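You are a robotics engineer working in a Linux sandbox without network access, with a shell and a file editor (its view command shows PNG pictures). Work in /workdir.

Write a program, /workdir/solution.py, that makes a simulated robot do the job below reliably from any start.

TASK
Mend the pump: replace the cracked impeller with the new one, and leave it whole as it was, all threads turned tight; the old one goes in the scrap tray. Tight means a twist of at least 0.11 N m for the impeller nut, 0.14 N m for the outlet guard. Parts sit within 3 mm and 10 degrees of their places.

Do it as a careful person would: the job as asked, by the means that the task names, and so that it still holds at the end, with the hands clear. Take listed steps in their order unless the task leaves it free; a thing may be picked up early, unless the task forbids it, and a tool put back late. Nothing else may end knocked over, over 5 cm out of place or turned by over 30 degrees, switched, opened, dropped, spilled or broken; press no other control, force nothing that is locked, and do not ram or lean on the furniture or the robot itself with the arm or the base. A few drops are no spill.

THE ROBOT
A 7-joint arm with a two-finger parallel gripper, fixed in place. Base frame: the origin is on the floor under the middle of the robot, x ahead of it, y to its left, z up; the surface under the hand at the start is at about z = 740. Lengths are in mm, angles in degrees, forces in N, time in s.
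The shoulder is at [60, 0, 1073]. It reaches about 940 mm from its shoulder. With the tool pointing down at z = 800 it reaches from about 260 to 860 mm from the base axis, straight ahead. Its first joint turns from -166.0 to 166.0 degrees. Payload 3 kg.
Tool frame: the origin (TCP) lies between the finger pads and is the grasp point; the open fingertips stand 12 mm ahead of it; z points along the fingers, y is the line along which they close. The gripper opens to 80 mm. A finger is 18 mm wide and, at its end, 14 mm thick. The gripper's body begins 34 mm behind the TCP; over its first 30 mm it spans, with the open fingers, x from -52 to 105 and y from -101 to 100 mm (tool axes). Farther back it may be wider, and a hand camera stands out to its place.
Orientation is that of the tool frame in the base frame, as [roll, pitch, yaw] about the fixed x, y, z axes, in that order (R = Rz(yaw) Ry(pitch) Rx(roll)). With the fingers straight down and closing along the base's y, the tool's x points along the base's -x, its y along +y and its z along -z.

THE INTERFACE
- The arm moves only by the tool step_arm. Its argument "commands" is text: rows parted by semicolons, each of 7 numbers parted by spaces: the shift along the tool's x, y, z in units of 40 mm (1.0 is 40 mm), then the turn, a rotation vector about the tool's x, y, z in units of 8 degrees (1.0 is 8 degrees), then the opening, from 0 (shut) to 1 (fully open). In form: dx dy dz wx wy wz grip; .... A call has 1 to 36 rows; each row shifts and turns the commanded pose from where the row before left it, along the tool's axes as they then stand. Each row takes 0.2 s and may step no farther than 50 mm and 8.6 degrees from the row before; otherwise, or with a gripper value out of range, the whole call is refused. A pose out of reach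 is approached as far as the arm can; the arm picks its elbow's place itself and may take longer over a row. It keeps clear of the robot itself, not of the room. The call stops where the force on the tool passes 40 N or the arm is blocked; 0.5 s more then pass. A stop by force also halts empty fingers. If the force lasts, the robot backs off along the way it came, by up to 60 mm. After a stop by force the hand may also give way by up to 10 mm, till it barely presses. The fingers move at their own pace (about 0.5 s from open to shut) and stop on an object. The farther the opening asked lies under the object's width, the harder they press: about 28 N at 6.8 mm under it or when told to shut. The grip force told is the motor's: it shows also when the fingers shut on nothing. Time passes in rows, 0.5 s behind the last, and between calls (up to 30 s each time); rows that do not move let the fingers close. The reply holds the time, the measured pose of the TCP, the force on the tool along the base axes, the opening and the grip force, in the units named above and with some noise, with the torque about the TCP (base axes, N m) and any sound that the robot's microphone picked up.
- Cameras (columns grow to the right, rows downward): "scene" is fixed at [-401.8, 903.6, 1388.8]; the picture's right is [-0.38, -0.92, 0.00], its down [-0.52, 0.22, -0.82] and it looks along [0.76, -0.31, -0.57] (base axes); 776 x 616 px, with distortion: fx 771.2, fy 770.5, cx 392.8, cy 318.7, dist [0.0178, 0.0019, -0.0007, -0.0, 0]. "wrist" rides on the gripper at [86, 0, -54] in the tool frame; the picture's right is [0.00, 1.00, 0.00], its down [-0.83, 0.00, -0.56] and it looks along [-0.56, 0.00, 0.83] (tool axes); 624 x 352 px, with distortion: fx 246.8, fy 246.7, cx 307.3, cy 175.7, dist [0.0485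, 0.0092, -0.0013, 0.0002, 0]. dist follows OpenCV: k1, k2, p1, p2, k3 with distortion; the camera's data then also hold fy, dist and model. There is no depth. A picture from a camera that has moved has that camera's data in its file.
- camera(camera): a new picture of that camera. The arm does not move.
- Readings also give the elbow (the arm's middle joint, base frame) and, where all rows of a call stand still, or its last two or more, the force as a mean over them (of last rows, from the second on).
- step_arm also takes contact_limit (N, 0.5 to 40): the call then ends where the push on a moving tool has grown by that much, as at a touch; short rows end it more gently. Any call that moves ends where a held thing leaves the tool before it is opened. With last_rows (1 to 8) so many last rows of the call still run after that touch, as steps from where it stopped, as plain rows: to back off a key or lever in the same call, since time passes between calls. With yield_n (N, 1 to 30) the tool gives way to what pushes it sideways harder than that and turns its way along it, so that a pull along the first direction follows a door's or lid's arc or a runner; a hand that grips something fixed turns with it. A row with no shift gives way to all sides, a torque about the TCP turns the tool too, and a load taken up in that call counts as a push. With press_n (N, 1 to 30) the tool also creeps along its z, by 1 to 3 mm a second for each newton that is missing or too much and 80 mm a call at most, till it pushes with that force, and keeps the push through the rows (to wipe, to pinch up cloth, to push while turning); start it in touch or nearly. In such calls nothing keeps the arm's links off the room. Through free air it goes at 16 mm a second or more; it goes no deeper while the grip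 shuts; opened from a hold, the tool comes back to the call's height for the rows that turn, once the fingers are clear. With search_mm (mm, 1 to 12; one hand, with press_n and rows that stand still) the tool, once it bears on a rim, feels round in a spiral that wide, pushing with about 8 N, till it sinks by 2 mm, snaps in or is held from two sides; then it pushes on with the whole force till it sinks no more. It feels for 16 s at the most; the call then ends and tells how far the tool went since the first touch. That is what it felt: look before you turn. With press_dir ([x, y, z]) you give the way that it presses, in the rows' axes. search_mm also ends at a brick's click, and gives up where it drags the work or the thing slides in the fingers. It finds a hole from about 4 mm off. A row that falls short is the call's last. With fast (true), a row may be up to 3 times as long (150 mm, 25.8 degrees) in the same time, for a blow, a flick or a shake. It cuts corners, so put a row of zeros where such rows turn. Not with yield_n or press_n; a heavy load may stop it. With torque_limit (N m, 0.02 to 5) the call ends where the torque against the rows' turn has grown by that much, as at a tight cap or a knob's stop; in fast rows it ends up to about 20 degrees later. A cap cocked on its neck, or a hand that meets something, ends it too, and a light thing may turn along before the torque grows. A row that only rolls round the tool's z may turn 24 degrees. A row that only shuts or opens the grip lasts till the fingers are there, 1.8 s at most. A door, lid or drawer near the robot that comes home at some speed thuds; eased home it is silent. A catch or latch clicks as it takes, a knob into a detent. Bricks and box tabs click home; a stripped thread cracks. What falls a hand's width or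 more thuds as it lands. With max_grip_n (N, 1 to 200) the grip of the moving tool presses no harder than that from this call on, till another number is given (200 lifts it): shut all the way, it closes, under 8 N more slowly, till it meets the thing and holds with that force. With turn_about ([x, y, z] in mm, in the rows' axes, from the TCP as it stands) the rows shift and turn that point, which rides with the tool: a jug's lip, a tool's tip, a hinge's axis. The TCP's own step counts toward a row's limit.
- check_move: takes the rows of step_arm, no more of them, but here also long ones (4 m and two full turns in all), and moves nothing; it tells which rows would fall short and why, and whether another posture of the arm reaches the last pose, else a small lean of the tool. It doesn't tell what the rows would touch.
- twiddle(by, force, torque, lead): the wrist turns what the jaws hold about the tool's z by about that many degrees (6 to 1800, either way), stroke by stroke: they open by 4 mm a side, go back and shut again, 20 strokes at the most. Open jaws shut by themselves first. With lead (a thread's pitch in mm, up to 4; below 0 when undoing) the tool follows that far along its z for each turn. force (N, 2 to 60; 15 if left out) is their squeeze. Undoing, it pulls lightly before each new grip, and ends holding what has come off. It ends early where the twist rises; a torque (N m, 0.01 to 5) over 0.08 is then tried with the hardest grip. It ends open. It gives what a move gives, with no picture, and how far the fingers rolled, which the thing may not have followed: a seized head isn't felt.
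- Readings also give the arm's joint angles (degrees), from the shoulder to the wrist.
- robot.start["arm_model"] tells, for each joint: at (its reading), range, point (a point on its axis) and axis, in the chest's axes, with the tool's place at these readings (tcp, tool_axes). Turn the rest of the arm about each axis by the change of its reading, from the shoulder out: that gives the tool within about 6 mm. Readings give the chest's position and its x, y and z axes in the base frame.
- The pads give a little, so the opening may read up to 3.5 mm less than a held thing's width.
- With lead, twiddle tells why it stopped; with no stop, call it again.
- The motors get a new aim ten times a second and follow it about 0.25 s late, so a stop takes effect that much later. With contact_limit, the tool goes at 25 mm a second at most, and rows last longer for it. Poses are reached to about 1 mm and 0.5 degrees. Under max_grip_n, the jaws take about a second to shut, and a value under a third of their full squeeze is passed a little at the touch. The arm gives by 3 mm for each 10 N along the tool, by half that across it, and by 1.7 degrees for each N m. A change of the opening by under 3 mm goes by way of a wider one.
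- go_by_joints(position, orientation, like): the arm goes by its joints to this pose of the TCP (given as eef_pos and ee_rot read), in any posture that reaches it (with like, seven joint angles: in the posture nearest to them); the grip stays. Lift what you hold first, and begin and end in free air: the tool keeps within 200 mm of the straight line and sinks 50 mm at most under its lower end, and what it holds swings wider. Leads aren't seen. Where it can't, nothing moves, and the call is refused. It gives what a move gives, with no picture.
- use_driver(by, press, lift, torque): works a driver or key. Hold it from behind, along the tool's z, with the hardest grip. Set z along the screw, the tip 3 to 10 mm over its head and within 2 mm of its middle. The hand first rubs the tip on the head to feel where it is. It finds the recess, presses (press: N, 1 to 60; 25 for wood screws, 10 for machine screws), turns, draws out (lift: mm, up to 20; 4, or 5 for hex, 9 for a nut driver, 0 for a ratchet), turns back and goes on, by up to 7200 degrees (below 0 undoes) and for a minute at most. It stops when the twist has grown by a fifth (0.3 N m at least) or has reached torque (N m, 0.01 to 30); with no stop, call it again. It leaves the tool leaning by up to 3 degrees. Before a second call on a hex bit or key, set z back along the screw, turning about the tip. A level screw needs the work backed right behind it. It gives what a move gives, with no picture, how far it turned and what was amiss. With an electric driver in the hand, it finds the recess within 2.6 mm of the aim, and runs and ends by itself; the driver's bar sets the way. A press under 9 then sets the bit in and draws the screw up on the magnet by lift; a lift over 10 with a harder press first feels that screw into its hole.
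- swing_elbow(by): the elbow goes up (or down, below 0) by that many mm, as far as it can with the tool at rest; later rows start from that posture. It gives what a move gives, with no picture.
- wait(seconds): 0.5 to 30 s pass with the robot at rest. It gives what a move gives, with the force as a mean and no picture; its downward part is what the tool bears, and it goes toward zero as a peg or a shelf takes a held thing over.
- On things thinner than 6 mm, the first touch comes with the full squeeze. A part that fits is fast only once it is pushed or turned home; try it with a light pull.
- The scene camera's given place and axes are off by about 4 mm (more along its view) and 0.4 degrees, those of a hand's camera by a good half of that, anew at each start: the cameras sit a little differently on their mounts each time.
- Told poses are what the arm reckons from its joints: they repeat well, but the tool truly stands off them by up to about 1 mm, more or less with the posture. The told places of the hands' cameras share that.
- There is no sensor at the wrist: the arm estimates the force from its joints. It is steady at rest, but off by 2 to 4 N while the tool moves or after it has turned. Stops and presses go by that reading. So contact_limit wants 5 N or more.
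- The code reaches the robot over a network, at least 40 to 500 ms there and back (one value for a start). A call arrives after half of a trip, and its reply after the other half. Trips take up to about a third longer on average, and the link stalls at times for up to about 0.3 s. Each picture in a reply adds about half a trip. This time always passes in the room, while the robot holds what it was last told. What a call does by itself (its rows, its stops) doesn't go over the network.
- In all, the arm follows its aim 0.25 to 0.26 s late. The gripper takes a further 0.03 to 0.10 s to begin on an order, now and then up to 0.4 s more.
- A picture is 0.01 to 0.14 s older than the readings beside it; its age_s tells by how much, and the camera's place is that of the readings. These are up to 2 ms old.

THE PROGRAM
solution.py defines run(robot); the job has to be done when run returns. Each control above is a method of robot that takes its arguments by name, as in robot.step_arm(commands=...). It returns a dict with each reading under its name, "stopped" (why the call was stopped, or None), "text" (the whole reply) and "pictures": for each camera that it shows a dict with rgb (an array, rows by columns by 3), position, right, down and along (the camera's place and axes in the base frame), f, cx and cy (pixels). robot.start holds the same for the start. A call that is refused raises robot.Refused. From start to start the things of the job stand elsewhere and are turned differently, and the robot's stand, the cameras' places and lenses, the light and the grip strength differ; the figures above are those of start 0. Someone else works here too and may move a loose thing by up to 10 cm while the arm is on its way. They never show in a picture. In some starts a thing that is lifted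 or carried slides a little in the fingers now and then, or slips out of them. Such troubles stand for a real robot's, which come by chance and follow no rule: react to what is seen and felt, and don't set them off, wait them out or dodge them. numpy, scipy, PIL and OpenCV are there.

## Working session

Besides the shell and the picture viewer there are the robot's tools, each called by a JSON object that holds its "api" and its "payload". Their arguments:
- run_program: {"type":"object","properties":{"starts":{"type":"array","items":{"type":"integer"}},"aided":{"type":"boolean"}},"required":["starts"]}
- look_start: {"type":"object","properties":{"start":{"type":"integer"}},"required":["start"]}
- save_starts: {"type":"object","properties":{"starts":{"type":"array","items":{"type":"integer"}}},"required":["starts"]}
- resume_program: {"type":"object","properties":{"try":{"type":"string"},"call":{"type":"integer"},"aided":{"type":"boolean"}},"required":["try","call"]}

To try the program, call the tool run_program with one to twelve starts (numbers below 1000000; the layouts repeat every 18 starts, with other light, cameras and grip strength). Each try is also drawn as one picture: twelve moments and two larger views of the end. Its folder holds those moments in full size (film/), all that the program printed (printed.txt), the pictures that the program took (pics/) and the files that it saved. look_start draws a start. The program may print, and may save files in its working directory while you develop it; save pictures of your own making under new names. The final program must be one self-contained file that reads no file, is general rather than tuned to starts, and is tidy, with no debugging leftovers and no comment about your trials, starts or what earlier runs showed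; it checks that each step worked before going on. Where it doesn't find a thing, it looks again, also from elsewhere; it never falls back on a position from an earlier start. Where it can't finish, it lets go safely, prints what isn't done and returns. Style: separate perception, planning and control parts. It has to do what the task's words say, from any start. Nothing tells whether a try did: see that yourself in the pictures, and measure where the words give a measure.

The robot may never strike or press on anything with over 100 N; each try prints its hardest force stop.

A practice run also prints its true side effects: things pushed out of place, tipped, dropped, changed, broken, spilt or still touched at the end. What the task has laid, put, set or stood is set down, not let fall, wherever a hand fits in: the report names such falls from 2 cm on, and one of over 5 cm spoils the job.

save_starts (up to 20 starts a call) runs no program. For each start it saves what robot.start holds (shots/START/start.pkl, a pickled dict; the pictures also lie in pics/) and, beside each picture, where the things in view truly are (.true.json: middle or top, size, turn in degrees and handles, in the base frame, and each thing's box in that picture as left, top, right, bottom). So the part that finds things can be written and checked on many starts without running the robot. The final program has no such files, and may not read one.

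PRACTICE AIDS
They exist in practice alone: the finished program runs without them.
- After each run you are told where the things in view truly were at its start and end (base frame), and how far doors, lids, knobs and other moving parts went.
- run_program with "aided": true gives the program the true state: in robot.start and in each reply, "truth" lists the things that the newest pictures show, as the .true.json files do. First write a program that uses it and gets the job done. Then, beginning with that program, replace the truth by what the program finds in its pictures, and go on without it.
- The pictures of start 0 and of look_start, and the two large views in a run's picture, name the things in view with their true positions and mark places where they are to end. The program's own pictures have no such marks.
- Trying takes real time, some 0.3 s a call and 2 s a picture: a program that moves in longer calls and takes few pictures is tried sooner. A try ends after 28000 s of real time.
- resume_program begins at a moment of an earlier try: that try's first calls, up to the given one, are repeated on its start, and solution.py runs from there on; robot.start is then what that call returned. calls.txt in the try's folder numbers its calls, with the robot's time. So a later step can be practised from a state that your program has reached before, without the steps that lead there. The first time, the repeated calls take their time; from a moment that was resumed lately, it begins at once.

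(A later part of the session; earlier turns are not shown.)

View /tmp/a.png

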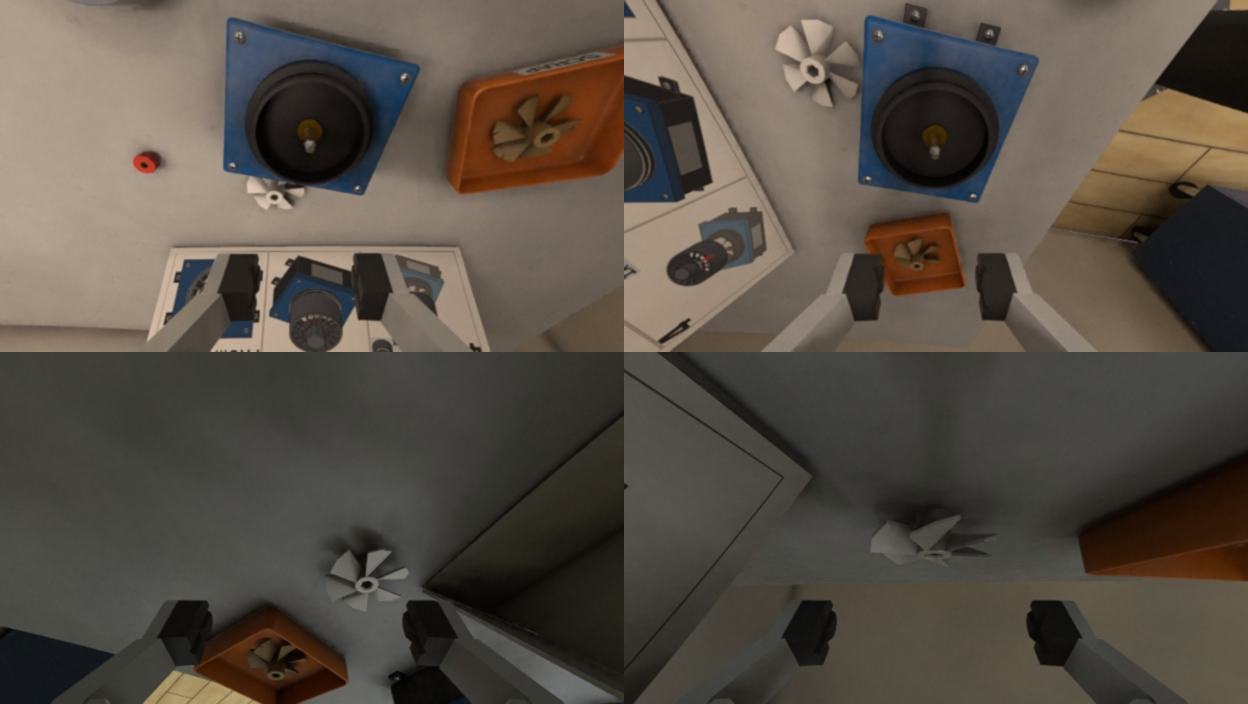

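```bash
cd /workdir; wc -l src/*; cat src/a_head.py src/b_shapes.py src/c_see.py
```

```text
   96 src/a_head.py
  102 src/b_shapes.py
  333 src/c_see.py
   83 src/d_find.py
  313 src/e_plan.py
  144 src/f_arm.py
  415 src/g_job.py
 1486 total
"""Mend the pump: swap its cracked impeller for the new one and scrap the old one.

The file has four parts: the shapes of the things, perception (pictures to poses), planning
(poses to spots, grasps and paths) and control (the arm, its skills and the job itself).
Lengths are in mm and angles in degrees, in the robot's base frame unless said otherwise.
"""
import contextlib
import copy
import heapq
import itertools
from collections import namedtuple

import cv2
import numpy as np
from scipy import ndimage
from scipy.spatial import ConvexHull
from scipy.spatial.transform import Rotation

UP = np.array([0.0, 0.0, 1.0])


def unit(v):
    v = np.asarray(v, float)
    return v / np.maximum(np.linalg.norm(v, axis=-1, keepdims=True), 1e-9)


def turn(vector):
    """The rotation matrix of a rotation vector in degrees."""
    return Rotation.from_rotvec(np.array(vector, float), degrees=True).as_matrix()


def polar(radius, angle, z=0.0):
    radius, angle, z = np.broadcast_arrays(radius, np.radians(angle), z)
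    return np.stack([radius * np.cos(angle), radius * np.sin(angle), z], -1)


def bearing(v):
    return float(np.degrees(np.arctan2(v[1], v[0])))


def wrap(angle, period=360.0):
    return (angle + period / 2) % period - period / 2


def span(a, b):
    """The distance between points, seen from above."""
    return np.linalg.norm(np.subtract(a, b)[..., :2], axis=-1)


def at_height(point, z):
    return np.array([point[0], point[1], z], float)


def slant(axis):
    """The angle between a direction and straight up."""
    return np.degrees(np.arccos(np.clip(axis[..., 2], -1, 1)))


def swing_to(axis, start=UP):
    """The rotation vector of the shortest turn that takes `start` to `axis`."""
    normal = np.cross(start, axis)
    if np.linalg.norm(normal) < 1e-6:
        normal = np.cross(start, [1.0, 0.0, 0.0]) * 1e-6
    return unit(normal) * np.degrees(np.arccos(np.clip(np.dot(start, axis), -1, 1)))


class Pose(namedtuple('Pose', 'place axes')):
    """A frame: its origin, and its x, y and z axes as the columns of a matrix."""

    @staticmethod
    def upright(place, yaw=0.0):
        return Pose(np.array(place, float), turn(UP * yaw))

    def point(self, local):
        return np.asarray(local, float) @ self.axes.T + self.place

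    def local(self, point):
        return (np.asarray(point, float) - self.place) @ self.axes

    def carry(self, inner):
        return Pose(self.point(inner.place), self.axes @ inner.axes)

    def relative(self, outer):
        return Pose(self.local(outer.place), self.axes.T @ outer.axes)

    @property
    def axis(self):
        return self.axes[:, 2]

    @property
    def tilt(self):
        return slant(self.axis)

    @property
    def yaw(self):
        return bearing(turn(-swing_to(self.axis)) @ self.axes[:, 0])


# ------------------------------------------------------------------------------------------------
# Shapes
# ------------------------------------------------------------------------------------------------

class Shape:
    """The edges and the bulk of a thing; its origin is the middle of its foot, z its axis.

    tubes: (inner radius, outer radius, foot, top); rings: painted or thin circles (radius, z);
    lines and the convex `vane` come `count` times round the axis.
    """

    def __init__(self, tubes=(), rings=(), lines=(), vane=None, count=1, spacing=3.0):
        self.tubes, self.count = tubes, count
        self.faces = None if vane is None else ConvexHull(vane).equations
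        points, tangents = [], []
        for radius, z in [(r, z) for tube in tubes for r in tube[:2] for z in tube[2:] if r] + list(rings):
            angles = np.linspace(0, 360, max(16, int(2 * np.pi * radius / spacing)), endpoint=False)
            points.append(polar(radius, angles, z))
            tangents.append(polar(1.0, angles + 90))
        for k, line in itertools.product(range(count), lines):
            a, b = np.array(line, float) @ turn(UP * 360 * k / count).T
            n = max(2, int(np.linalg.norm(b - a) / spacing))
            points.append(a + np.outer((np.arange(n) + 0.5) / n, b - a))
            tangents.append(np.tile(unit(b - a), (n, 1)))
        self.points, self.tangents = np.vstack(points), np.vstack(tangents)
        self.radius = np.hypot(*self.points[:, :2].T).max()
        self.height = self.points[:, 2].max()
        self.spacing = spacing

    def contains(self, points, skin=0.2):
        r, z = np.hypot(points[..., 0], points[..., 1]), points[..., 2]
        inside = np.zeros(r.shape, bool)
        for inner, outer, foot, top in self.tubes:
            inside |= (r > inner + skin * (inner > 0)) & (r < outer - skin) & (z > foot + skin) & (z < top - skin)
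        if self.faces is not None:
            folded = polar(r, wrap(np.degrees(np.arctan2(points[..., 1], points[..., 0])), 360 / self.count), z)
            inside |= np.all(folded @ self.faces[:, :3].T + self.faces[:, 3] < -skin, -1)
        return inside

    def outline(self, eye):
        """The edge points and their tangents that are seen from `eye`, all in the own frame."""
        points, tangents = [self.points], [self.tangents]
        for _, outer, foot, top in self.tubes:
            graze = np.degrees(np.arccos(min(1.0, outer / max(np.hypot(*eye[:2]), 1e-6))))
            heights = np.arange(foot + self.spacing / 2, top, self.spacing)
            for side in (-graze, graze) if graze > 0 else ():
                points.append(polar(outer, bearing(eye) + side, heights))
                tangents.append(np.tile(UP, (len(heights), 1)))
        points, tangents = np.vstack(points), np.vstack(tangents)
        if self.tubes:
            steps = np.r_[np.arange(0.8, 8, 0.8), np.arange(8, 2 * self.radius, 2.0)]
            seen = ~self.contains(points[:, None] + steps[:, None] * unit(eye - points)[:, None]).any(1)
            points, tangents = points[seen], tangents[seen]
        return points, tangents


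def rectangle(half_x, half_y, z, corner):
    """Two sides of a rectangle with cut corners; a half turn gives the other two."""
    return [[(half_x, corner - half_y, z), (half_x, half_y - corner, z)],
            [(corner - half_x, half_y, z), (half_x - corner, half_y, z)]]


BLADE = polar([9.3, 9.3, 35, 36, 35], [-26, 27, -19, 0, 19], [1.5, 13.3, 2.5, 6.7, 11])
IMPELLER = Shape(tubes=[(4.6, 10, 0, 25)], vane=BLADE, count=6, spacing=2.0,
                 lines=BLADE[[[0, 2], [2, 3], [3, 4], [4, 1], [1, 2]]])
GUARD = Shape(tubes=[(45.4, 49.8, 0, 42), (0, 16.9, 41, 60.8)], rings=[(27.8, 42), (31, 42)], count=18,
              lines=[[(a, y, 42), (b, y, 42)] for a, b in ((19, 27), (32, 45)) for y in (-1.35, 1.35)],
              spacing=4.0)
NUT = Shape(tubes=[(0, 11.1, 3, 14), (0, 7.1, 0, 3)], rings=itertools.product((3.4, 4.8), (0, 14)), spacing=1.5)
PLATE = Shape(lines=rectangle(68, 60.5, 0, 6), count=2)
TRAY = Shape(lines=rectangle(70, 60, 30, 10), count=2)

# Colours as (hue from, hue to, saturation from, saturation to), with the picture balanced on its greys.
RED, ORANGE, TAN = (-12, 14, 0.35, 1), (16, 30, 0.5, 1), (30, 48, 0.28, 1)
BLUE, SLATE = (200, 230, 0.4, 1), (195, 235, 0.07, 0.33)

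# A way to take a part: the middle of what is pinched, along the closing line and up the axis; its
# width; the jaws' opening; and the step between the closing lines that serve.
Grip = namedtuple('Grip', 'offset height width opening step')
KNOB, WALL = Grip(0, 50, 34, 52, 10), Grip(47.6, 8, 4.4, 28, 10)
HUB, VANE_TIPS = Grip(0, 20.5, 19, 37, 10), Grip(0, 7, 72, 80, 60)
BARREL, PINCH = Grip(0, 7, 22.5, 40, 10), Grip(0, 7, 20.5, 29, 10)

# core: height of what marks it in a picture; spokes: their inner and outer radius; grips: the one
# to work with comes first; topple: let go at a smaller tilt, it comes to stand upright; pitch: of
# its thread; seat: height of its foot over the bench when it is fitted.
Part = namedtuple('Part', 'name shape colour core spokes grips topple pitch seat')
OUTLET_GUARD = Part('outlet guard', GUARD, SLATE, 42, (19, 45), (KNOB, WALL), 35, 4.0, 70.0)
IMPELLER_NUT = Part('impeller nut', NUT, RED, 8.5, None, (BARREL,), 25, 1.0, 92.0)
OLD_IMPELLER = Part('cracked impeller', IMPELLER, TAN, 7, (15, 35), (HUB, VANE_TIPS), 79, 0.0, 67.0)
NEW_IMPELLER = OLD_IMPELLER._replace(name='new impeller', colour=None)

# Heights over the bench; the bench itself is measured, starting from its nominal height.
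NOMINAL_BENCH, PLATE_TOP, COLLAR_TOP, SHAFT_TIP, TRAY_FLOOR = 740.0, 60.0, 82.0, 101.0, 4.0
THREAD_LENGTH = 7.0
SHOULDER = np.array([60.0, 0.0, 1073.0])

FINGER_PROFILE = [(-1, 13), (15, 13), (-1, -12), (8, -36), (34, -36), (28, -16)]
EDGE_CONTRAST = 0.03
SURE, LIKELY = 0.52, 0.38


# ------------------------------------------------------------------------------------------------
# Perception
# ------------------------------------------------------------------------------------------------

def sample(image, pixels, order=cv2.INTER_LINEAR):
    """The image's values at an array of pixel positions of any shape."""
    flat = pixels.reshape(-1, 2).astype(np.float32)
    grid = np.resize(flat, (len(flat) // 1024 + 1, 1024, 2))
    values = cv2.remap(image, grid, None, order, borderMode=cv2.BORDER_REPLICATE)
    return values.reshape(-1, *image.shape[2:])[:len(flat)].reshape(pixels.shape[:-1] + image.shape[2:])


class View:
    """A picture with its camera. A wrist picture also has the tool's pose and the jaws' opening."""

    def __init__(self, picture, tool=None, opening=0.0, mount=np.zeros(6)):
        self.image = cv2.GaussianBlur(np.asarray(picture['rgb'], np.float32), (0, 0), 0.6)
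        pixels = self.image[::4, ::4].reshape(-1, 3)
        greys = pixels[(pixels.min(1) > 0.7 * pixels.max(1)) & (pixels.max(1) > 50)]
        self.hsv = cv2.cvtColor(self.image / np.median(greys if len(greys) else pixels + 1, 0), cv2.COLOR_RGB2HSV)
        self.size = np.array(self.image.shape[1::-1])
        self.focal = np.array([picture['f'], picture.get('fy', picture['f'])], float)
        self.middle = np.array([picture['cx'], picture['cy']], float)
        self.distortion = np.array(picture.get('dist', np.zeros(5)), float)
        axes = np.array([picture['right'], picture['down'], picture['along']], float).T
        self.camera = Pose(np.array(picture['position'], float), axes)
        self.tool, self.clear, self.grains = tool, np.ones(self.image.shape[:2], np.uint8), {}
        if tool is not None:
            self.camera = self.moved(mount).camera
            for side in (-1, 1):
                corners = [(x, side * (opening / 2 + y), z) for x in (-10.5, 10.5) for y, z in FINGER_PROFILE]
                hull = cv2.convexHull(self.project(tool.point(corners)).round().astype(np.int32))
                cv2.fillConvexPoly(self.clear, hull, 0)

    def moved(self, mount):
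        """This view after a shift and a turn of the camera's mount, both along the tool's axes."""
        if not mount.any():
            return self
        view, (shift, twist) = copy.copy(self), mount.reshape(2, 3) @ self.tool.axes.T
        view.camera = Pose(self.camera.place + shift, turn(twist) @ self.camera.axes)
        return view

    def project(self, points):
        local = self.camera.local(points)
        depth = np.maximum(local[..., 2], 1.0)
        x, y = np.clip(local[..., 0] / depth, -3, 3), np.clip(local[..., 1] / depth, -3, 3)
        k1, k2, p1, p2, k3 = self.distortion
        r2 = x * x + y * y
        bend = np.maximum(1 + r2 * (k1 + r2 * (k2 + r2 * k3)), 0.7)
        return self.middle + self.focal * np.stack([x * bend + 2 * p1 * x * y + p2 * (r2 + 2 * x * x),
                                                    y * bend + 2 * p2 * x * y + p1 * (r2 + 2 * y * y)], -1)

    def ray(self, pixel):
        scaled = (np.asarray(pixel, float) - self.middle) / self.focal
        x, y = cv2.undistortPoints(scaled.reshape(1, 1, 2), np.eye(3), self.distortion)[0, 0]
        return unit(self.camera.axes @ [x, y, 1.0])

    def hit(self, pixel, z):
        ray = self.ray(pixel)
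        return self.camera.place + ray * (z - self.camera.place[2]) / min(ray[2], -1e-3)

    def shows(self, pixels):
        inside = np.all((pixels > 2) & (pixels < self.size - 3), -1)
        return inside & (sample(self.clear, pixels, cv2.INTER_NEAREST) > 0)

    def flatten(self, points):
        """The picture laid onto a grid of points, and where on the grid it has something to show."""
        pixels = self.project(points)
        return sample(self.image, pixels), self.shows(pixels)

    def tinted(self, points, colour):
        """Which of these points show in the colour, and which show at all."""
        pixels = self.project(points)
        hue, saturation, value = np.moveaxis(sample(self.hsv, pixels, cv2.INTER_NEAREST), -1, 0)
        shown = self.shows(pixels)
        hued = (hue - colour[0]) % 360 < colour[1] - colour[0]
        return shown & hued & (saturation > colour[2]) & (saturation <= colour[3]) & (value > 0.2), shown

    def grain(self, blur):
        """The way the edges run at each pixel, as a vector at twice the angle of their normal."""
        if blur not in self.grains:
            level = cv2.GaussianBlur(self.image.mean(2), (0, 0), 4)[..., None] + 20
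            gx, gy = (cv2.Sobel(self.image, -1, *d) / 8 / level for d in ((1, 0), (0, 1)))
            xx, yy, xy = (cv2.GaussianBlur(p.sum(2), (0, 0), 0.7) for p in (gx * gx, gy * gy, gx * gy))
            field = np.dstack([xx - yy, 2 * xy]) / (xx + yy + EDGE_CONTRAST ** 2)[..., None]
            self.grains[blur] = cv2.GaussianBlur(field, (0, 0), blur) if blur else field
        return self.grains[blur]

    def normals(self, points, tangents):
        pixels = self.project(points)
        return pixels, unit(self.project(points + 0.2 * tangents) - pixels)[..., ::-1] * [-1, 1]

    def agreement(self, points, tangents, blur=0):
        """For each edge point: 1 on a like edge in the picture, about 0 elsewhere; and if it shows."""
        pixels, normal = self.normals(points, tangents)
        grain, nx, ny = sample(self.grain(blur), pixels), normal[..., 0], normal[..., 1]
        shown = self.shows(pixels)
        return (grain[..., 0] * (nx * nx - ny * ny) + grain[..., 1] * 2 * nx * ny) * shown, shown

    def nearest_edges(self, points, tangents, reach):
        """The picture's edges within `reach` pixels of these: their places, normals and weights."""
        pixels, normal = self.normals(points, tangents)
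        along, steps = normal[:, ::-1] * [1, -1], np.arange(-reach - 1, reach + 1.01, 0.5)
        profile = sum(sample(self.image, (pixels + k * along)[:, None] + steps[:, None] * normal[:, None],
                             cv2.INTER_CUBIC) for k in (-1, 0, 1)) / 3
        slope = np.linalg.norm(profile[:, 2:] - profile[:, :-2], axis=-1) / (profile.mean((1, 2))[:, None] + 20)
        before, here, after, steps = slope[:, :-2], slope[:, 1:-1], slope[:, 2:], steps[2:-2]
        peaks = (here >= before) & (here > after)
        best = np.arange(len(pixels)), np.argmax(peaks * np.sqrt(here) * np.exp(-(steps / reach) ** 2), 1)
        bulge = np.minimum(before[best] - 2 * here[best] + after[best], -1e-9)
        offset = steps[best[1]] + np.clip(0.25 * (before[best] - after[best]) / bulge, -0.25, 0.25)
        weight = peaks.any(1) * self.shows(pixels) * here[best] / (here[best] + 2 * EDGE_CONTRAST)
        return pixels + offset[:, None] * normal, normal, weight


def edges_of(shape, pose, view):
    points, tangents = shape.outline(pose.local(view.camera.place))
    return pose.point(points), tangents @ pose.axes.T


def likeness(shape, pose, views):
    """How well the two best pictures show the shape at this pose: near 1 if fully, near 0 if not."""
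    scores = [score.sum() / max(shown.sum(), 0.5 * len(shown), 1)
              for score, shown in (view.agreement(*edges_of(shape, pose, view)) for view in views)]
    return float(np.mean(sorted(scores)[-2:]))


def fit(shape, pose, views, slack, reaches=(4, 3, 2, 1.5), axes=np.eye(3), mount_slack=np.zeros(6)):
    """Draws a pose onto the pictures' edges; returns it with the correction of the camera's mount.

    slack: how far the pose may be off, as shifts along and turns about `axes` (0 holds one fast).
    """
    scale = np.r_[slack, mount_slack]
    free = np.flatnonzero(scale)
    pivot = pose.point([0, 0, shape.height / 2])

    def unpack(x):
        change = np.zeros(12)
        change[free] = x * scale[free]
        twist = turn(axes @ change[3:6])
        return Pose(pivot + twist @ (pose.place - pivot) + axes @ change[:3], twist @ pose.axes), change[6:]

    def misses(x, matches):
        trial, mount = unpack(x)
        return np.concatenate([((view.moved(mount).project(trial.point(points)) - targets) * normal).sum(1)
                               for view, (points, targets, normal, _) in zip(views, matches)])

    x = np.zeros(len(free))
    for reach in reaches:
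        (trial, mount), matches = unpack(x), []
        for view in (view.moved(mount) for view in views):
            points, tangents = edges_of(shape, trial, view)
            matches.append((trial.local(points), *view.nearest_edges(points, tangents, reach)))
        strength = np.concatenate([match[3] for match in matches])
        miss = misses(x, matches)
        slopes = np.stack([misses(x + 1e-3 * e, matches) - miss for e in np.eye(len(x))], 1) / 1e-3
        step = np.zeros(len(x))
        for width in (reach, reach / 2, reach / 3, reach / 3):
            weighted = slopes.T * strength / (1 + ((miss + slopes @ step) / width) ** 2)
            step = -np.linalg.solve(weighted @ slopes + 2 * np.eye(len(x)), weighted @ miss + 2 * x)
        x = x + step
    return unpack(x)


def plan_grid(middle, half, cell, axes=np.eye(3)):
    k = np.arange(-round(half / cell), round(half / cell) + 1) * cell
    return np.asarray(middle, float) + k[None, :, None] * axes[:, 0] + k[:, None, None] * axes[:, 1]


def correlate(image, kernel):
    return cv2.filter2D(image.astype(np.float32), -1, kernel.astype(np.float32), borderType=cv2.BORDER_CONSTANT)


def rosette(view, grid, count, inner, outer):
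    """How much the picture looks like `count` spokes round each grid point (complex), in blue."""
    cell = np.linalg.norm(grid[0, 1] - grid[0, 0])
    image, shown = view.flatten(grid)
    shade = np.log(image[..., 2] + 8)
    shade = (shade - cv2.GaussianBlur(shade, (0, 0), np.pi * (inner + outer) / (2 * count * cell))) * shown
    k = np.arange(-int(outer / cell), int(outer / cell) + 1) * cell
    offsets = k[None] + 1j * k[:, None]
    ring = (abs(offsets) > inner) & (abs(offsets) < outer)
    ring, phase = ring / ring.sum(), count * np.angle(offsets)
    wave = correlate(shade, ring * np.cos(phase)) + 1j * correlate(shade, ring * np.sin(phase))
    return wave / np.sqrt(np.maximum(correlate(shade ** 2, ring), 0) + 0.03 ** 2)


def summits(score, spread, most):
    """The indices of the highest local maxima of a map."""
    score = score - 1e-6 * np.linspace(0, 1, score.size).reshape(score.shape)
    found = np.argwhere((score == ndimage.maximum_filter(score, spread)) & (score > 1e-4))
    return sorted(map(tuple, found), key=lambda index: -score[index])[:most]


def likeliest(trials):
    """The best of some (score, pose) pairs; (0, None) if none scores."""
    return max([(0.0, None), *trials], key=lambda trial: trial[0])


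def disc_share(mask, radius, cell):
    k = np.arange(-int(radius / cell), int(radius / cell) + 1) * cell
    disc = np.hypot(k[None], k[:, None]) <= radius
    return correlate(mask, disc / disc.sum())


def cue(part, view, grid, cell):
    """How much the picture suggests the part's core at each grid point: by spokes, and by colour."""
    score = abs(rosette(view, grid, part.shape.count, *part.spokes)) if part.spokes else 0.0
    if part.colour:
        tinted, radius = view.tinted(grid, part.colour)[0], part.shape.radius
        patch = np.maximum(disc_share(tinted, radius, cell) - 1.5 * disc_share(tinted, 2.5 * radius, cell), 0)
        score = score * np.minimum(1.0, 8 * patch) + patch
    return score


def evidence(part, views, grid, cell):
    seen = sum(disc_share(view.shows(view.project(grid)), part.shape.radius, cell) for view in views)
    return sum(cue(part, view, grid, cell) for view in views) / np.maximum(seen, min(1.8, 0.6 * len(views)))


def hints(part, views, middle, half, heights, earlier=()):
    """Scored places where the part's core may be, best first; what earlier pictures show does not count."""
    cell, radius, found = 3.0 if part.shape is IMPELLER else 2.0, part.shape.radius, []
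    for z in heights:
        grid = plan_grid(at_height(middle, z), half + radius, cell)
        score = evidence(part, views, grid, cell)
        if earlier:
            score -= 3 * ndimage.maximum_filter(evidence(part, earlier, grid, cell), 7)
        score *= abs(grid - middle)[..., :2].max(-1) <= half
        found += [(score[index], grid[index]) for index in summits(score, 11, 6)]
    kept = []
    for score, place in sorted(found, key=lambda hint: -hint[0]):
        if all(np.linalg.norm(place - other) > max(12, 0.6 * radius) for _, other in kept):
            kept.append((score, place))
    return kept


def ranked(shape, poses, views, shifts, blur):
    """Each of the poses under the best of these shifts, with the best first."""
    trials = []
    for pose in poses:
        scores, shown, count = 0.0, 0, 0
        for view in views:
            points, tangents = (a[::2] for a in edges_of(shape, pose, view))
            score, seen = view.agreement(points + shifts[:, None], tangents, blur)
            scores, shown, count = scores + score.sum(1), shown + seen.sum(1), count + len(points)
        scores = scores / np.maximum(shown, 0.5 * count)
        trials.append((scores.max(), Pose(pose.place + shifts[scores.argmax()], pose.axes)))
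    return [pose for _, pose in sorted(trials, key=lambda trial: -trial[0])]


def slide(shape, poses, views, shifts, blur):
    return ranked(shape, poses, views, shifts, blur)[0]


def lattice(x, y, z, step):
    """Shifts of up to x, y and z either way."""
    return np.array(list(itertools.product(*(np.arange(-(k // step), k // step + 1) * step for k in (x, y, z)))))


def spins(shape, pose, step):
    """The pose in all its distinct turns about its own axis, with the rim moving by `step` each time."""
    angles = np.arange(0, 360 / shape.count, np.degrees(step / shape.radius)) if shape.count > 1 else [0.0]
    return [pose.carry(Pose.upright(np.zeros(3), angle)) for angle in angles]


def rated(part, pose, views):
    """The likeness, lessened if the thing lacks the part's colour, and the pose. The new impeller is not tan."""
    score = likeness(part.shape, pose, views)
    if part.shape is GUARD:
        return score, pose
    radii, heights = ([20.0, 28.0], [7.0]) if part.shape is IMPELLER else ([10.0], [4.0, 8.5, 13.0])
    skin = pose.point(polar(np.c_[radii], np.arange(0, 360, 60), np.c_[heights]))
    tinted, shown = np.sum([view.tinted(skin, part.colour or TAN) for view in views], (0, 2, 3))
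    share = tinted / max(shown, 1)
    return score * min(1.0, (share if part.colour else 1 - share) / 0.7) ** 2, pose


def track(part, pose, views, slack=6.0):
    """The likeness and the pose of a part that may have moved a little over whatever bears it."""
    shape = part.shape
    pose = slide(shape, spins(shape, pose, 3.0), views, lattice(slack, slack, 0, 1.5), 1.0)
    return rated(part, fit(shape, pose, views, [3, 3, 0, 0, 0, 5 * (shape.count > 1)], (3, 2, 1.5))[0], views)


def find_standing(part, views, middle, half, level):
    """The likeness and the pose of the part, if it stands upright near there on this level."""
    return likeliest(track(part, Pose.upright(at_height(core, level)), views)
                     for _, core in hints(part, views, middle, half, [level + part.core])[:4])


def posed(part, core, tilt, heading):
    axes = turn(polar(tilt, heading))
    return Pose(core - part.core * axes[:, 2], axes)


def refined(part, pose, views, ground):
    """Fits a rough pose to the pictures; what all but lies flat, or on the ground, is made to."""
    shape, spin = part.shape, 5 * (part.shape.count > 1)
    pose = slide(shape, spins(shape, pose, 3.0), views, lattice(4, 4, 8, 2.0), 1.0)
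    pose, _ = fit(shape, pose, views, [3, 3, 4, 12, 12, 8], (5, 4, 4, 3, 3, 2, 1.5))
    if abs(pose.axis[2]) > 0.99:
        pose = Pose(pose.place, turn(swing_to(UP * np.sign(pose.axis[2]), pose.axis)) @ pose.axes)
    gap = pose.point(shape.points)[:, 2].min() - ground
    pose = Pose(pose.place - UP * gap * (gap < 7), pose.axes)
    return rated(part, fit(shape, pose, views, [2, 2, 0, 0, 0, spin], (2, 1.5))[0], views)


def find_lying(part, views, core, ground):
    """The likeness and the pose of the part about there, however it lies."""
    shape, reach = part.shape, 0.2 * part.shape.radius + 4
    flat = [slide(shape, spins(shape, posed(part, core, tilt, 0), 5.0), views, lattice(3, 3, shape.radius, 3.0), 1.5)
            for tilt in (0, 180)]
    tumbled = [posed(part, core, tilt, heading) for tilt in range(18, 180, 18)
               for heading in np.linspace(0, 360, round(20 * np.sin(np.radians(tilt))), endpoint=False)]
    tumbled = [spun for pose in tumbled for spun in spins(shape, pose, 10.0 if shape is IMPELLER else 99.0)]
    tumbled = ranked(shape, tumbled, views, lattice(reach, reach, reach, reach / 2), 2.0)

    def merit(trial):
        return trial[0] - 0.1 * (trial[1].point(shape.points)[:, 2].min() > ground + 1)

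    _, best = max((refined(part, pose, views, ground) for pose in flat + tumbled[:8]), key=merit)
    reversals = [best.carry(Pose(UP * z, turn([180, 0, 0]))) for z in (part.core, 2 * part.core)]
    return max((refined(part, pose, views, ground) for pose in [best, *reversals]), key=merit)


def measure_height(part, pose, views):
    """The likeness and the pose of a part that sits on the pump's axis, at about this height."""
    shape = part.shape
    pose = slide(shape, spins(shape, pose, 3.0), views, lattice(0, 0, 12, 1.0), 1.0)
    return rated(part, fit(shape, pose, views, [0, 0, 3, 0, 0, 5 * (shape.count > 1)], (3, 2, 1.5))[0], views)
```

```bash
cd /workdir; cat src/d_find.py
```

```text
def find_pump(view, level):
    """The likeness and the pose of the guard, where the picture shows one over a blue plate."""
    grid = plan_grid(at_height(SHOULDER, level + PLATE_TOP), 900, 6)
    blue = disc_share(view.tinted(grid, BLUE)[0], 80, 6) - 0.03
    grille = OUTLET_GUARD._replace(colour=None)
    return likeliest(find_standing(grille, [view], grid[index], 60, level + grille.seat)
                     for index in summits(blue, 21, 6))


def spoke_wave(view, pose, half):
    """The middle of the guard's grille near this pose, and its spokes' turn as a complex wave."""
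    core = pose.point(UP * OUTLET_GUARD.core)
    grid = plan_grid(core, half + GUARD.radius, 0.75)
    wave = rosette(view, grid, GUARD.count, *OUTLET_GUARD.spokes)
    near = np.linalg.norm(grid - core, axis=-1) <= half
    best = np.unravel_index(np.argmax(abs(wave) * near), near.shape)
    return grid[best], wave[best]


def calibrate(views, guard, height_slack):
    """From views all round the fitted guard: its pose, and how the wrist camera sits on its mount."""
    middles, waves = zip(*(spoke_wave(view, guard, 15) for view in views))
    system = np.vstack([np.c_[np.eye(2), -view.tool.axes[:2, :2]] for view in views])
    x, y, *bias = np.linalg.lstsq(system, np.array(middles)[:, :2].ravel(), rcond=None)[0]
    mount = np.r_[bias, np.zeros(4)]
    guard = Pose.upright([x, y, guard.place[2]], np.degrees(np.angle(sum(waves))) / GUARD.count)
    guard, rest = fit(GUARD, guard, [view.moved(mount) for view in views], [3, 3, height_slack, 0, 0, 5],
                      (4, 3, 2, 1.5, 1.5), mount_slack=[2, 2, 2, 0.25, 0.25, 0.25])
    return guard, mount + rest


def find_plate(views, middle):
    pose = slide(PLATE, spins(PLATE, Pose.upright(middle), 3.0), views, np.zeros((1, 3)), 1.0)
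    return fit(PLATE, pose, views, [0, 0, 1, 0, 0, 3])[0]


def find_tray(views, middle, half, level):
    """The likeness and the pose of the tray, if it stands near there."""
    grid, found = plan_grid(at_height(middle, level + TRAY.height / 2), half + TRAY.radius, 4), []
    tinted, shown = np.sum([view.tinted(grid, ORANGE) for view in views], 0)
    for index in summits(disc_share(tinted / np.maximum(shown, 1), 75, 4) - 0.2, 25, 3):
        poses = spins(TRAY, Pose.upright(at_height(grid[index], level)), 7.0)
        for pose in ranked(TRAY, poses, views, lattice(36, 36, 0, 3.0), 1.5)[:5]:
            pose, _ = fit(TRAY, pose, views, [4, 4, 0, 0, 0, 4])
            found.append((max(likeness(TRAY, pose, [view]) for view in views), pose))
    return likeliest(found)


def track_tray(view, tray):
    tray, _ = fit(TRAY, tray, [view], [4, 4, 0, 0, 0, 4], (5, 4, 3, 2))
    return likeness(TRAY, tray, [view]), tray


def bare_bench(views, grid, pump):
    """Where on the grid any picture shows the plain bench top that lies round the pump."""
    cell = np.linalg.norm(grid[0, 1] - grid[0, 0])
    around = abs(np.linalg.norm(grid - pump.place, axis=-1) - 160) < 60
    bare = np.zeros(grid.shape[:2], bool)
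    for view in views:
        pixels, tones = view.project(grid), np.log(cv2.GaussianBlur(view.image, (0, 0), 1.3) + 15)
        slopes = np.linalg.norm([cv2.Sobel(tones, -1, *d) / 8 for d in ((1, 0), (0, 1))], axis=0).mean(-1)
        tone, slope = sample(tones, pixels), sample(cv2.dilate(slopes, np.ones((3, 3))), pixels)
        plain = view.shows(pixels) & (unit(view.camera.place - grid)[..., 2] > 0.45)
        if (plain & around).sum() * cell ** 2 < 10000:
            continue
        plain &= slope < 0.008 + 2 * np.percentile(slope[plain & around], 25)
        tone -= np.median(tone[plain & around], 0)
        plain &= (np.ptp(tone, axis=-1) < 0.13) & (abs(tone.mean(-1)) < 0.7)
        patches, _ = ndimage.label(ndimage.distance_transform_edt(plain) * cell > 14)
        sizes = np.bincount(patches[around], minlength=patches.max() + 1) * cell ** 2
        bare |= ndimage.distance_transform_edt(~((patches > 0) & (sizes[patches] > 1200))) * cell <= 14
    return bare


def find_held(part, view, hold):
    """The likeness of the part in the fingers, and its pose in the tool's frame; `hold` is the last one."""
    shape, tool = part.shape, view.tool
    shifts = (lattice(2, 0, 8, 1.0) + [0, 0, 4]) @ tool.axes.T
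    pose = slide(shape, spins(shape, tool.carry(hold), 2.0), [view], shifts, 1.5)
    pose, _ = fit(shape, pose, [view], [1.5, 1, 3, 1, 3, 5 * (shape.count > 1)], (5, 4, 3, 2, 2), tool.axes)
    return likeness(shape, pose, [view]), tool.relative(pose)
```

```bash
cd /workdir; cat src/e_plan.py
```

```text
# ------------------------------------------------------------------------------------------------
# Planning
# ------------------------------------------------------------------------------------------------

FLIP = np.diag([1.0, -1.0, -1.0])
YAW_RANGE = (-105.0, 195.0)  # how far the wrist may turn from its easy yaw
MOST_LEAN = 68
FINGERTIP = 12.0  # the fingertips stand this far ahead of the TCP
PAD_DEPTH = 6.5  # the middle of what is gripped lies this far ahead of the TCP
APPROACH = 50.0  # the hand comes at a part along its fingers, from this far off
LEANING_SAG = 80.0  # a leaning hand and its load reach no lower than this under the TCP
HIGH_LOOK, LOW_LOOK = 300.0, 200.0  # heights of the TCP over the bench


class Aim(namedtuple('Aim', 'place yaw lean', defaults=[np.zeros(3)])):
    """A pose of the tool: yaw counts whole turns, lean is a rotation vector off the plumb line."""

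    @staticmethod
    def of(tool, near_yaw=None):
        plumb = Pose(tool.place, tool.axes @ FLIP)
        near_yaw = easy_yaw(tool.place) + np.mean(YAW_RANGE) if near_yaw is None else near_yaw
        return Aim(tool.place, near_yaw + wrap(plumb.yaw - near_yaw), swing_to(plumb.axis))

    @staticmethod
    def over(place, z, twist=0.0):
        return Aim(at_height(place, z), easy_yaw(place) + twist)

    @property
    def tool(self):
        return Pose(self.place, turn(self.lean) @ turn(UP * self.yaw) @ FLIP)

    @property
    def twist(self):
        return self.yaw - easy_yaw(self.place)

    @property
    def leaning(self):
        return bool(np.linalg.norm(self.lean) > 22)

    @property
    def plumb(self):
        return Aim(self.place, self.yaw)

    def shifted(self, shift):
        return self._replace(place=self.place + shift)

    def backed(self, distance):
        return self.shifted(-distance * self.tool.axis)

    def raised_to(self, z):
        return self._replace(place=at_height(self.place, max(z, self.place[2])))


def easy_yaw(place):
    """The tool's yaw with the wrist unturned; the camera then faces away from the robot."""
    return 180.0 + bearing(place - SHOULDER)


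def outward(place):
    return unit(at_height(place - SHOULDER, 0))


def stretch(tool):
    """How far the wrist would have to go beyond a comfortable reach; below 0 if it need not."""
    x, y, z = tool.local(SHOULDER)
    return max(np.hypot(np.hypot(x, y) - 88, z + 210) - 704, 260 - span(tool.place, SHOULDER))


def back_bend(tool):
    """How much farther the fingers would point away from the robot than the wrist easily bends."""
    return tool.axis @ outward(tool.place) - (span(tool.place, SHOULDER) - 200) / 830


def within_reach(aim):
    """The aim, drawn towards the robot as far as the arm needs it."""
    while stretch(aim.tool) > 0 and span(aim.place, SHOULDER) > 400:
        aim = aim.shifted(-5 * outward(aim.place))
    return aim


def rows_between(start, goal, step, swivel=8.0):
    """The shifts and turns, in the tool's own axes, of a straight move in even steps."""
    twist = abs(goal.yaw - start.yaw) + np.linalg.norm(goal.lean - start.lean)
    count = int(np.ceil(max(np.linalg.norm(goal.place - start.place) / step, twist / swivel, 1)))
    tools = [Aim(*(a + (b - a) * k / count for a, b in zip(start, goal))).tool for k in range(count + 1)]
    steps = (before.relative(after) for before, after in zip(tools, tools[1:]))
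    return [[*step.place, *Rotation.from_matrix(step.axes).as_rotvec(degrees=True)] for step in steps]


def routes(start, goal):
    """Ways to the goal: straight, or else round behind the robot's mast and back over the shoulder."""
    yield [start, goal]
    radius, angle = span(start.place, SHOULDER), bearing(start.place - SHOULDER)
    side, low, axis = np.sign(angle), start.place[2], at_height(SHOULDER, 0)
    for behind, high, (across, near) in itertools.product((170, 180, 195), (1400, 1300),
                                                          ((225, 80), (180, 100), (270, 80))):
        yield [start,
               Aim(axis + polar(radius + 30, (angle + side * behind) / 2, low), start.yaw + side * 40),
               Aim(axis + polar(radius, side * behind, low), start.yaw + side * 90),
               Aim(axis + polar(radius - 60, side * behind, high), start.yaw + side * 90),
               Aim(axis + polar(near, side * across, high), start.yaw + side * 60),
               Aim.over(axis + polar(300, side * 50), high),
               Aim.over(axis + polar(470, side * 50), 1100),
               goal]


def hand_boxes(opening, width=0.0):
    """Body, camera, shanks and fingertips as (x from, x to, |y| from, |y| to, z up to, room wanted).

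    The fingertips' box takes in their way to a thing of this width.
    """
    half = opening / 2
    return np.array([(-52, 45, -101, 101, -39, 9), (-20, 20, -101, 101, -34, 9),
                     (45, 86, -30, 30, -41, 9), (86, 105, -30, 30, -55, 9),
                     (-10, 10, half, half + 30, -12, 3), (-9, 9, width / 2 + 4, half + 14, FINGERTIP, 1.2)], float)


def hand_corners(opening):
    """The four front corners of each of the hand's boxes."""
    return np.array([list(itertools.product(box[:2], (-box[3], box[3]), box[4:5])) for box in hand_boxes(opening)])


def stances(part, hold):
    """The ways to set a held part down: their cost, the lean about the jaws' line, the TCP's height.

    The part should come to stand upright; failing that it is laid on its side, for another grip.
    An impeller does not stay on its side, and the cracked one may lie as it likes.
    """
    leans, corners = np.arange(-MOST_LEAN, MOST_LEAN + 1, 2), hand_corners(0)
    ups = np.array([np.sin(np.radians(leans)), 0 * leans, -np.cos(np.radians(leans))])
    heights = -(np.vstack([hold.point(part.shape.points), corners[-1]]) @ ups).min(0)
    tilts = np.degrees(np.arccos(np.clip(hold.axis @ ups, -1, 1)))
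    costs = np.where(tilts < part.topple, 3 * tilts, 600 + tilts if part.shape is IMPELLER else 300 + 15 * abs(tilts - 90))
    costs = costs * (part is not OLD_IMPELLER) + (leans / 10) ** 2
    return np.c_[costs, leans, heights][heights + (corners[:-1] @ ups).min((0, 1)) > 3]


def working_height(part):
    """The height of the TCP over the foot of a part that it holds straight."""
    return part.grips[0].height + PAD_DEPTH


def gripping(pose, grip, spin, pitch):
    """The tool's pose for this grip on a part, turned about the part's axis and about the jaws' line."""
    frame = pose.carry(Pose.upright(np.zeros(3), spin))
    axes = frame.axes @ FLIP @ turn([0, pitch, 0])
    return Pose(frame.point([0, grip.offset, grip.height]) - PAD_DEPTH * axes[:, 2], axes)


def proper_grasps(part, pose):
    """Gives (cost, tool pose, grip): straight by the working grip, or else so that the part can be set upright."""
    ground = pose.point(part.shape.points)[:, 2].min()
    for grip, pitch in itertools.product(part.grips, range(-180, 180, 4)):
        if abs(abs(pitch) - pose.tilt) > MOST_LEAN:
            continue
        sequel = stances(part, gripping(pose, grip, 0, pitch).relative(pose))[:, 0].min(initial=np.inf)
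        for spin in range(0, 360, grip.step):
            tool = gripping(pose, grip, spin, pitch)
            lean = slant(-tool.axis)
            if lean <= MOST_LEAN and sequel < np.inf:
                lift = max(ground + 1.2 - tool.point(hand_corners(grip.opening)[-1])[:, 2].min(), 0)
                cost = sequel + (lean / 10) ** 2 + 10 * max(lift - 5, 0) + 50 * (pitch != 0)
                yield cost + 50 * part.grips.index(grip), Pose(tool.place + lift * UP, tool.axes), grip


def pinches(pose):
    """Gives (cost, tool pose, grip) for plucking the nut from a tight place with the fingertips, anyhow."""
    middle = pose.point(UP * PINCH.height)
    for spin, aside, depth in itertools.product(range(0, 360, PINCH.step), (-7, -4, 0, 4, 7), (5, 2, 0, -2)):
        axes = turn(UP * spin) @ FLIP
        yield 450 + 8 * (abs(aside) - depth), Pose(middle + axes @ [aside, 0, depth - FINGERTIP], axes), PINCH


def distance_to_path(points, a, b):
    share = ((points - a) * (b - a))[..., :2].sum(-1) / np.maximum(span(a, b) ** 2, 1)
    return span(points, a + np.clip(share, 0, 1)[..., None] * (b - a))


class Bench:
    """What is known of the workplace, and the choices of spots and hand poses that follow from it."""

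    def __init__(self, pump, tray, spare, grid, bare):
        self.pump, self.tray, self.grid, self.bare = pump, tray, grid, bare
        self.level, self.cell = pump.place[2], span(grid[0, 0], grid[0, 1])
        self.parts = {part: self.seat(part) for part in (OUTLET_GUARD, IMPELLER_NUT, OLD_IMPELLER)}
        self.parts[NEW_IMPELLER] = spare
        self.familiar = bare | np.any([span(grid, pose.place) < shape.radius + 20 for shape, pose in
                                       ((PLATE, pump), (TRAY, tray), (IMPELLER, spare))], 0)
        # What covers the bench and is not one of the job's things may be tall.
        cells = grid[::3, ::3][~self.familiar[::3, ::3]]
        nearer = cells - np.arange(20, 400, 20)[:, None, None] * unit((cells - SHOULDER) * [1, 1, 0])
        self.strange = cells[self.is_familiar(nearer).any(0)] + np.arange(20, 300, 50)[:, None, None] * UP

    def is_familiar(self, points):
        pixels = (points - self.grid[0, 0])[..., :2] / self.cell + 1
        return sample(np.pad(self.familiar, 1).astype(np.uint8), pixels, cv2.INTER_NEAREST) > 0

    def plausible(self, part, leads):
        """The scored leads' places, best first; those on strange things or on another part count less."""
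        others = [pose.place for other, pose in self.parts.items() if other is not part and other.shape is part.shape]

        def merit(lead):
            score, place = lead
            return score * (1 + self.is_familiar(place[None])[0]) * all(span(place, other) > 30 for other in others)

        return [place for _, place in sorted(leads, key=merit, reverse=True)]

    def cover(self, place, radius):
        self.bare &= span(self.grid, place) > radius

    def seat(self, part):
        return Pose.upright(self.pump.place + UP * part.seat)

    def ground(self, place):
        """The height of the bench there, or of the tray's floor."""
        return self.level + TRAY_FLOOR * np.all(abs(self.tray.local(place)[:2]) < [66, 56])

    def on_axis(self, pose):
        return span(pose.place, self.pump.place) < 4 and pose.tilt < 8

    def in_tray(self, pose):
        return np.all(abs(self.tray.local(pose.point([0, 0, IMPELLER.height / 2]))) < [50, 40, 30])

    def solids(self, without=None):
        """Points on the pump, the tray and the parts that are not in the hand."""
        deck = lattice(68, 60, 0, 4.0) + UP * PLATE_TOP
        walls = [PLATE.points + UP * z for z in np.arange(PLATE_TOP, 0, -20)]
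        collar = polar(np.c_[[44.0, 50.0]], np.arange(0, 360, 4), COLLAR_TOP).reshape(-1, 3)
        shaft = polar(np.c_[[9.0, 4, 4, 3]], np.arange(0, 360, 30), np.c_[[67, 80, 92, SHAFT_TIP]]).reshape(-1, 3)
        parts = [pose.point(part.shape.points) for part, pose in self.parts.items() if part is not without]
        return np.vstack([self.pump.point(np.vstack([deck, *walls, collar, shaft])), self.tray.point(TRAY.points),
                          *parts])

    def way(self, start, goal, sag):
        """Stops on a way over all that is known, to above the goal; the load hangs `sag` under the TCP."""
        z = self.solids()[:, 2].max() + 16 + (LEANING_SAG if start.leaning or goal.leaning else sag)
        stops = [start] + [stop.plumb for stop in (start, goal) if stop.leaning] + [goal]
        return [stop.raised_to(max(z, start.place[2])) for stop in stops]

    def lookout(self, part, place, height):
        """Where the hand can turn freely to look for the part there: at that height, or as near as may be."""
        spots = place + lattice(80, 80, 0, 10.0)
        spots = spots[span(spots[:, None], self.strange[0]).min(1, initial=np.inf) > 105]
        if not len(spots):
            return at_height(place, self.level + HIGH_LOOK)
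        spot, solids = spots[span(spots, place).argmin()], self.solids(part)
        tops = solids[:, 2] + np.select([span(solids, spot) < 80, span(solids, spot) < 135], [28, -15], -np.inf)
        return at_height(spot, tops.max(initial=height))

    def hindrance(self, aim, grip, solids):
        """A cost for a hand pose: hard to reach, close to things, or over things of unknown height."""
        tool, before = aim.tool, aim.backed(APPROACH)
        strain = max(stretch(stop.tool) for stop in (aim, before, before.raised_to(self.level + LOW_LOOK)))
        if strain > 8 or not YAW_RANGE[0] <= aim.twist <= YAW_RANGE[1]:
            return np.inf
        cost = 0.03 * abs(aim.twist) + 30 * max(strain, 0) + 800 * max(back_bend(tool), 0)
        x, y, z = tool.local(solids).T
        boxes = zip(hand_boxes(grip.opening, grip.width), hand_corners(grip.opening))
        for (x0, x1, y0, y1, front, wanted), corners in boxes:
            gaps = np.array([np.maximum(x0 - x, x - x1), np.maximum(y0 - abs(y), abs(y) - y1), z - front])
            room = np.min(np.linalg.norm(np.maximum(gaps, 0), axis=0) + np.minimum(gaps.max(0), 0))
            room = min(room, tool.point(corners)[:, 2].min() - self.level)
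            cost += max(wanted - room, 0) + 20 * max(wanted / 3 - room, 0) + 1000 * max(-room, 0)
        x, y, z = tool.local(self.strange[:, span(self.strange[0], aim.place) < 330]).T
        inside = ((abs(x) < 60) & (abs(y) < 110)) | ((x > 0) & (x < 110) & (abs(y) < 35))
        return cost + 0.1 * np.sum(inside & (z < FINGERTIP))

    def easiest(self, trials):
        """Gives (aim, grip) for (cost, tool pose, grip) trials, the cheapest with its hindrance first."""
        solids, queue = self.solids(), []
        for k, (cost, tool, grip) in enumerate(sorted(trials, key=lambda trial: trial[0])):
            while queue and queue[0][0] <= cost:
                yield heapq.heappop(queue)[2:]
            aim = Aim.of(tool)
            heapq.heappush(queue, (cost + self.hindrance(aim, grip, solids), k, aim, grip))
        yield from (entry[2:] for entry in sorted(queue) if entry[0] < np.inf)

    def grasps(self, part, tried=()):
        """Ways to take the part; those like the aims that were tried before come later."""
        pose = self.parts[part]
        trials = itertools.chain(proper_grasps(part, pose), pinches(pose) if part is IMPELLER_NUT else ())
        return self.easiest((cost + 40 * sum(tool.axes[:, 0] @ aim.tool.axes[:, 0] > 0.8 for aim in tried), tool, grip)
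                            for cost, tool, grip in trials)

    def releases(self, part, grip, hold, place):
        """Ways to set the held part down there."""
        middle, trials = hold.point(UP * part.shape.height / 2), []
        for (cost, lean, height), spin in itertools.product(stances(part, hold), range(0, 360, 10)):
            axes = turn(UP * spin) @ FLIP @ turn([0, lean, 0])
            trials.append((cost, Pose(place - at_height(axes @ middle, -height), axes), grip))
        return self.easiest(trials)

    def free_spot(self, part, start):
        """A place for the part: roomy, near, with nothing on the ways there and with bench beyond it."""
        grid, radius = self.grid, part.shape.radius
        room = ndimage.distance_transform_edt(np.pad(self.bare, 1))[1:-1, 1:-1] * self.cell
        cost = 0.15 * span(grid, self.pump.place) + 2 * np.maximum(abs(span(grid, SHOULDER) - 550) - 170, 0)
        others = [(TRAY, self.tray)] + [(other.shape, pose) for other, pose in self.parts.items()]
        for shape, pose in [(PLATE, self.pump)] + others:
            apart = span(grid, pose.place) - shape.radius
            room = np.minimum(room, apart + 15 * (shape in (PLATE, TRAY)))
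            cost += 0.3 * np.maximum(105 + radius / 2 - apart, 0)
        for shape, pose in others:
            if not self.on_axis(pose):
                reach = shape.radius + radius + 20
                cost += 0.5 * np.maximum(reach - distance_to_path(pose.place, start, grid), 0)
                cost += 0.5 * np.maximum(reach - distance_to_path(grid, self.pump.place, pose.place), 0)
        beyond = self.pump.place + np.arange(200, 360, 30)[:, None, None, None] * unit(grid - self.pump.place)
        cost += 40 * (1 - self.is_familiar(beyond).mean(0))
        cost += 0.8 * np.maximum(95 - room, 0) + 20 * np.maximum(radius + 12 - room, 0)
        return grid[np.unravel_index(cost.argmin(), cost.shape)]
```

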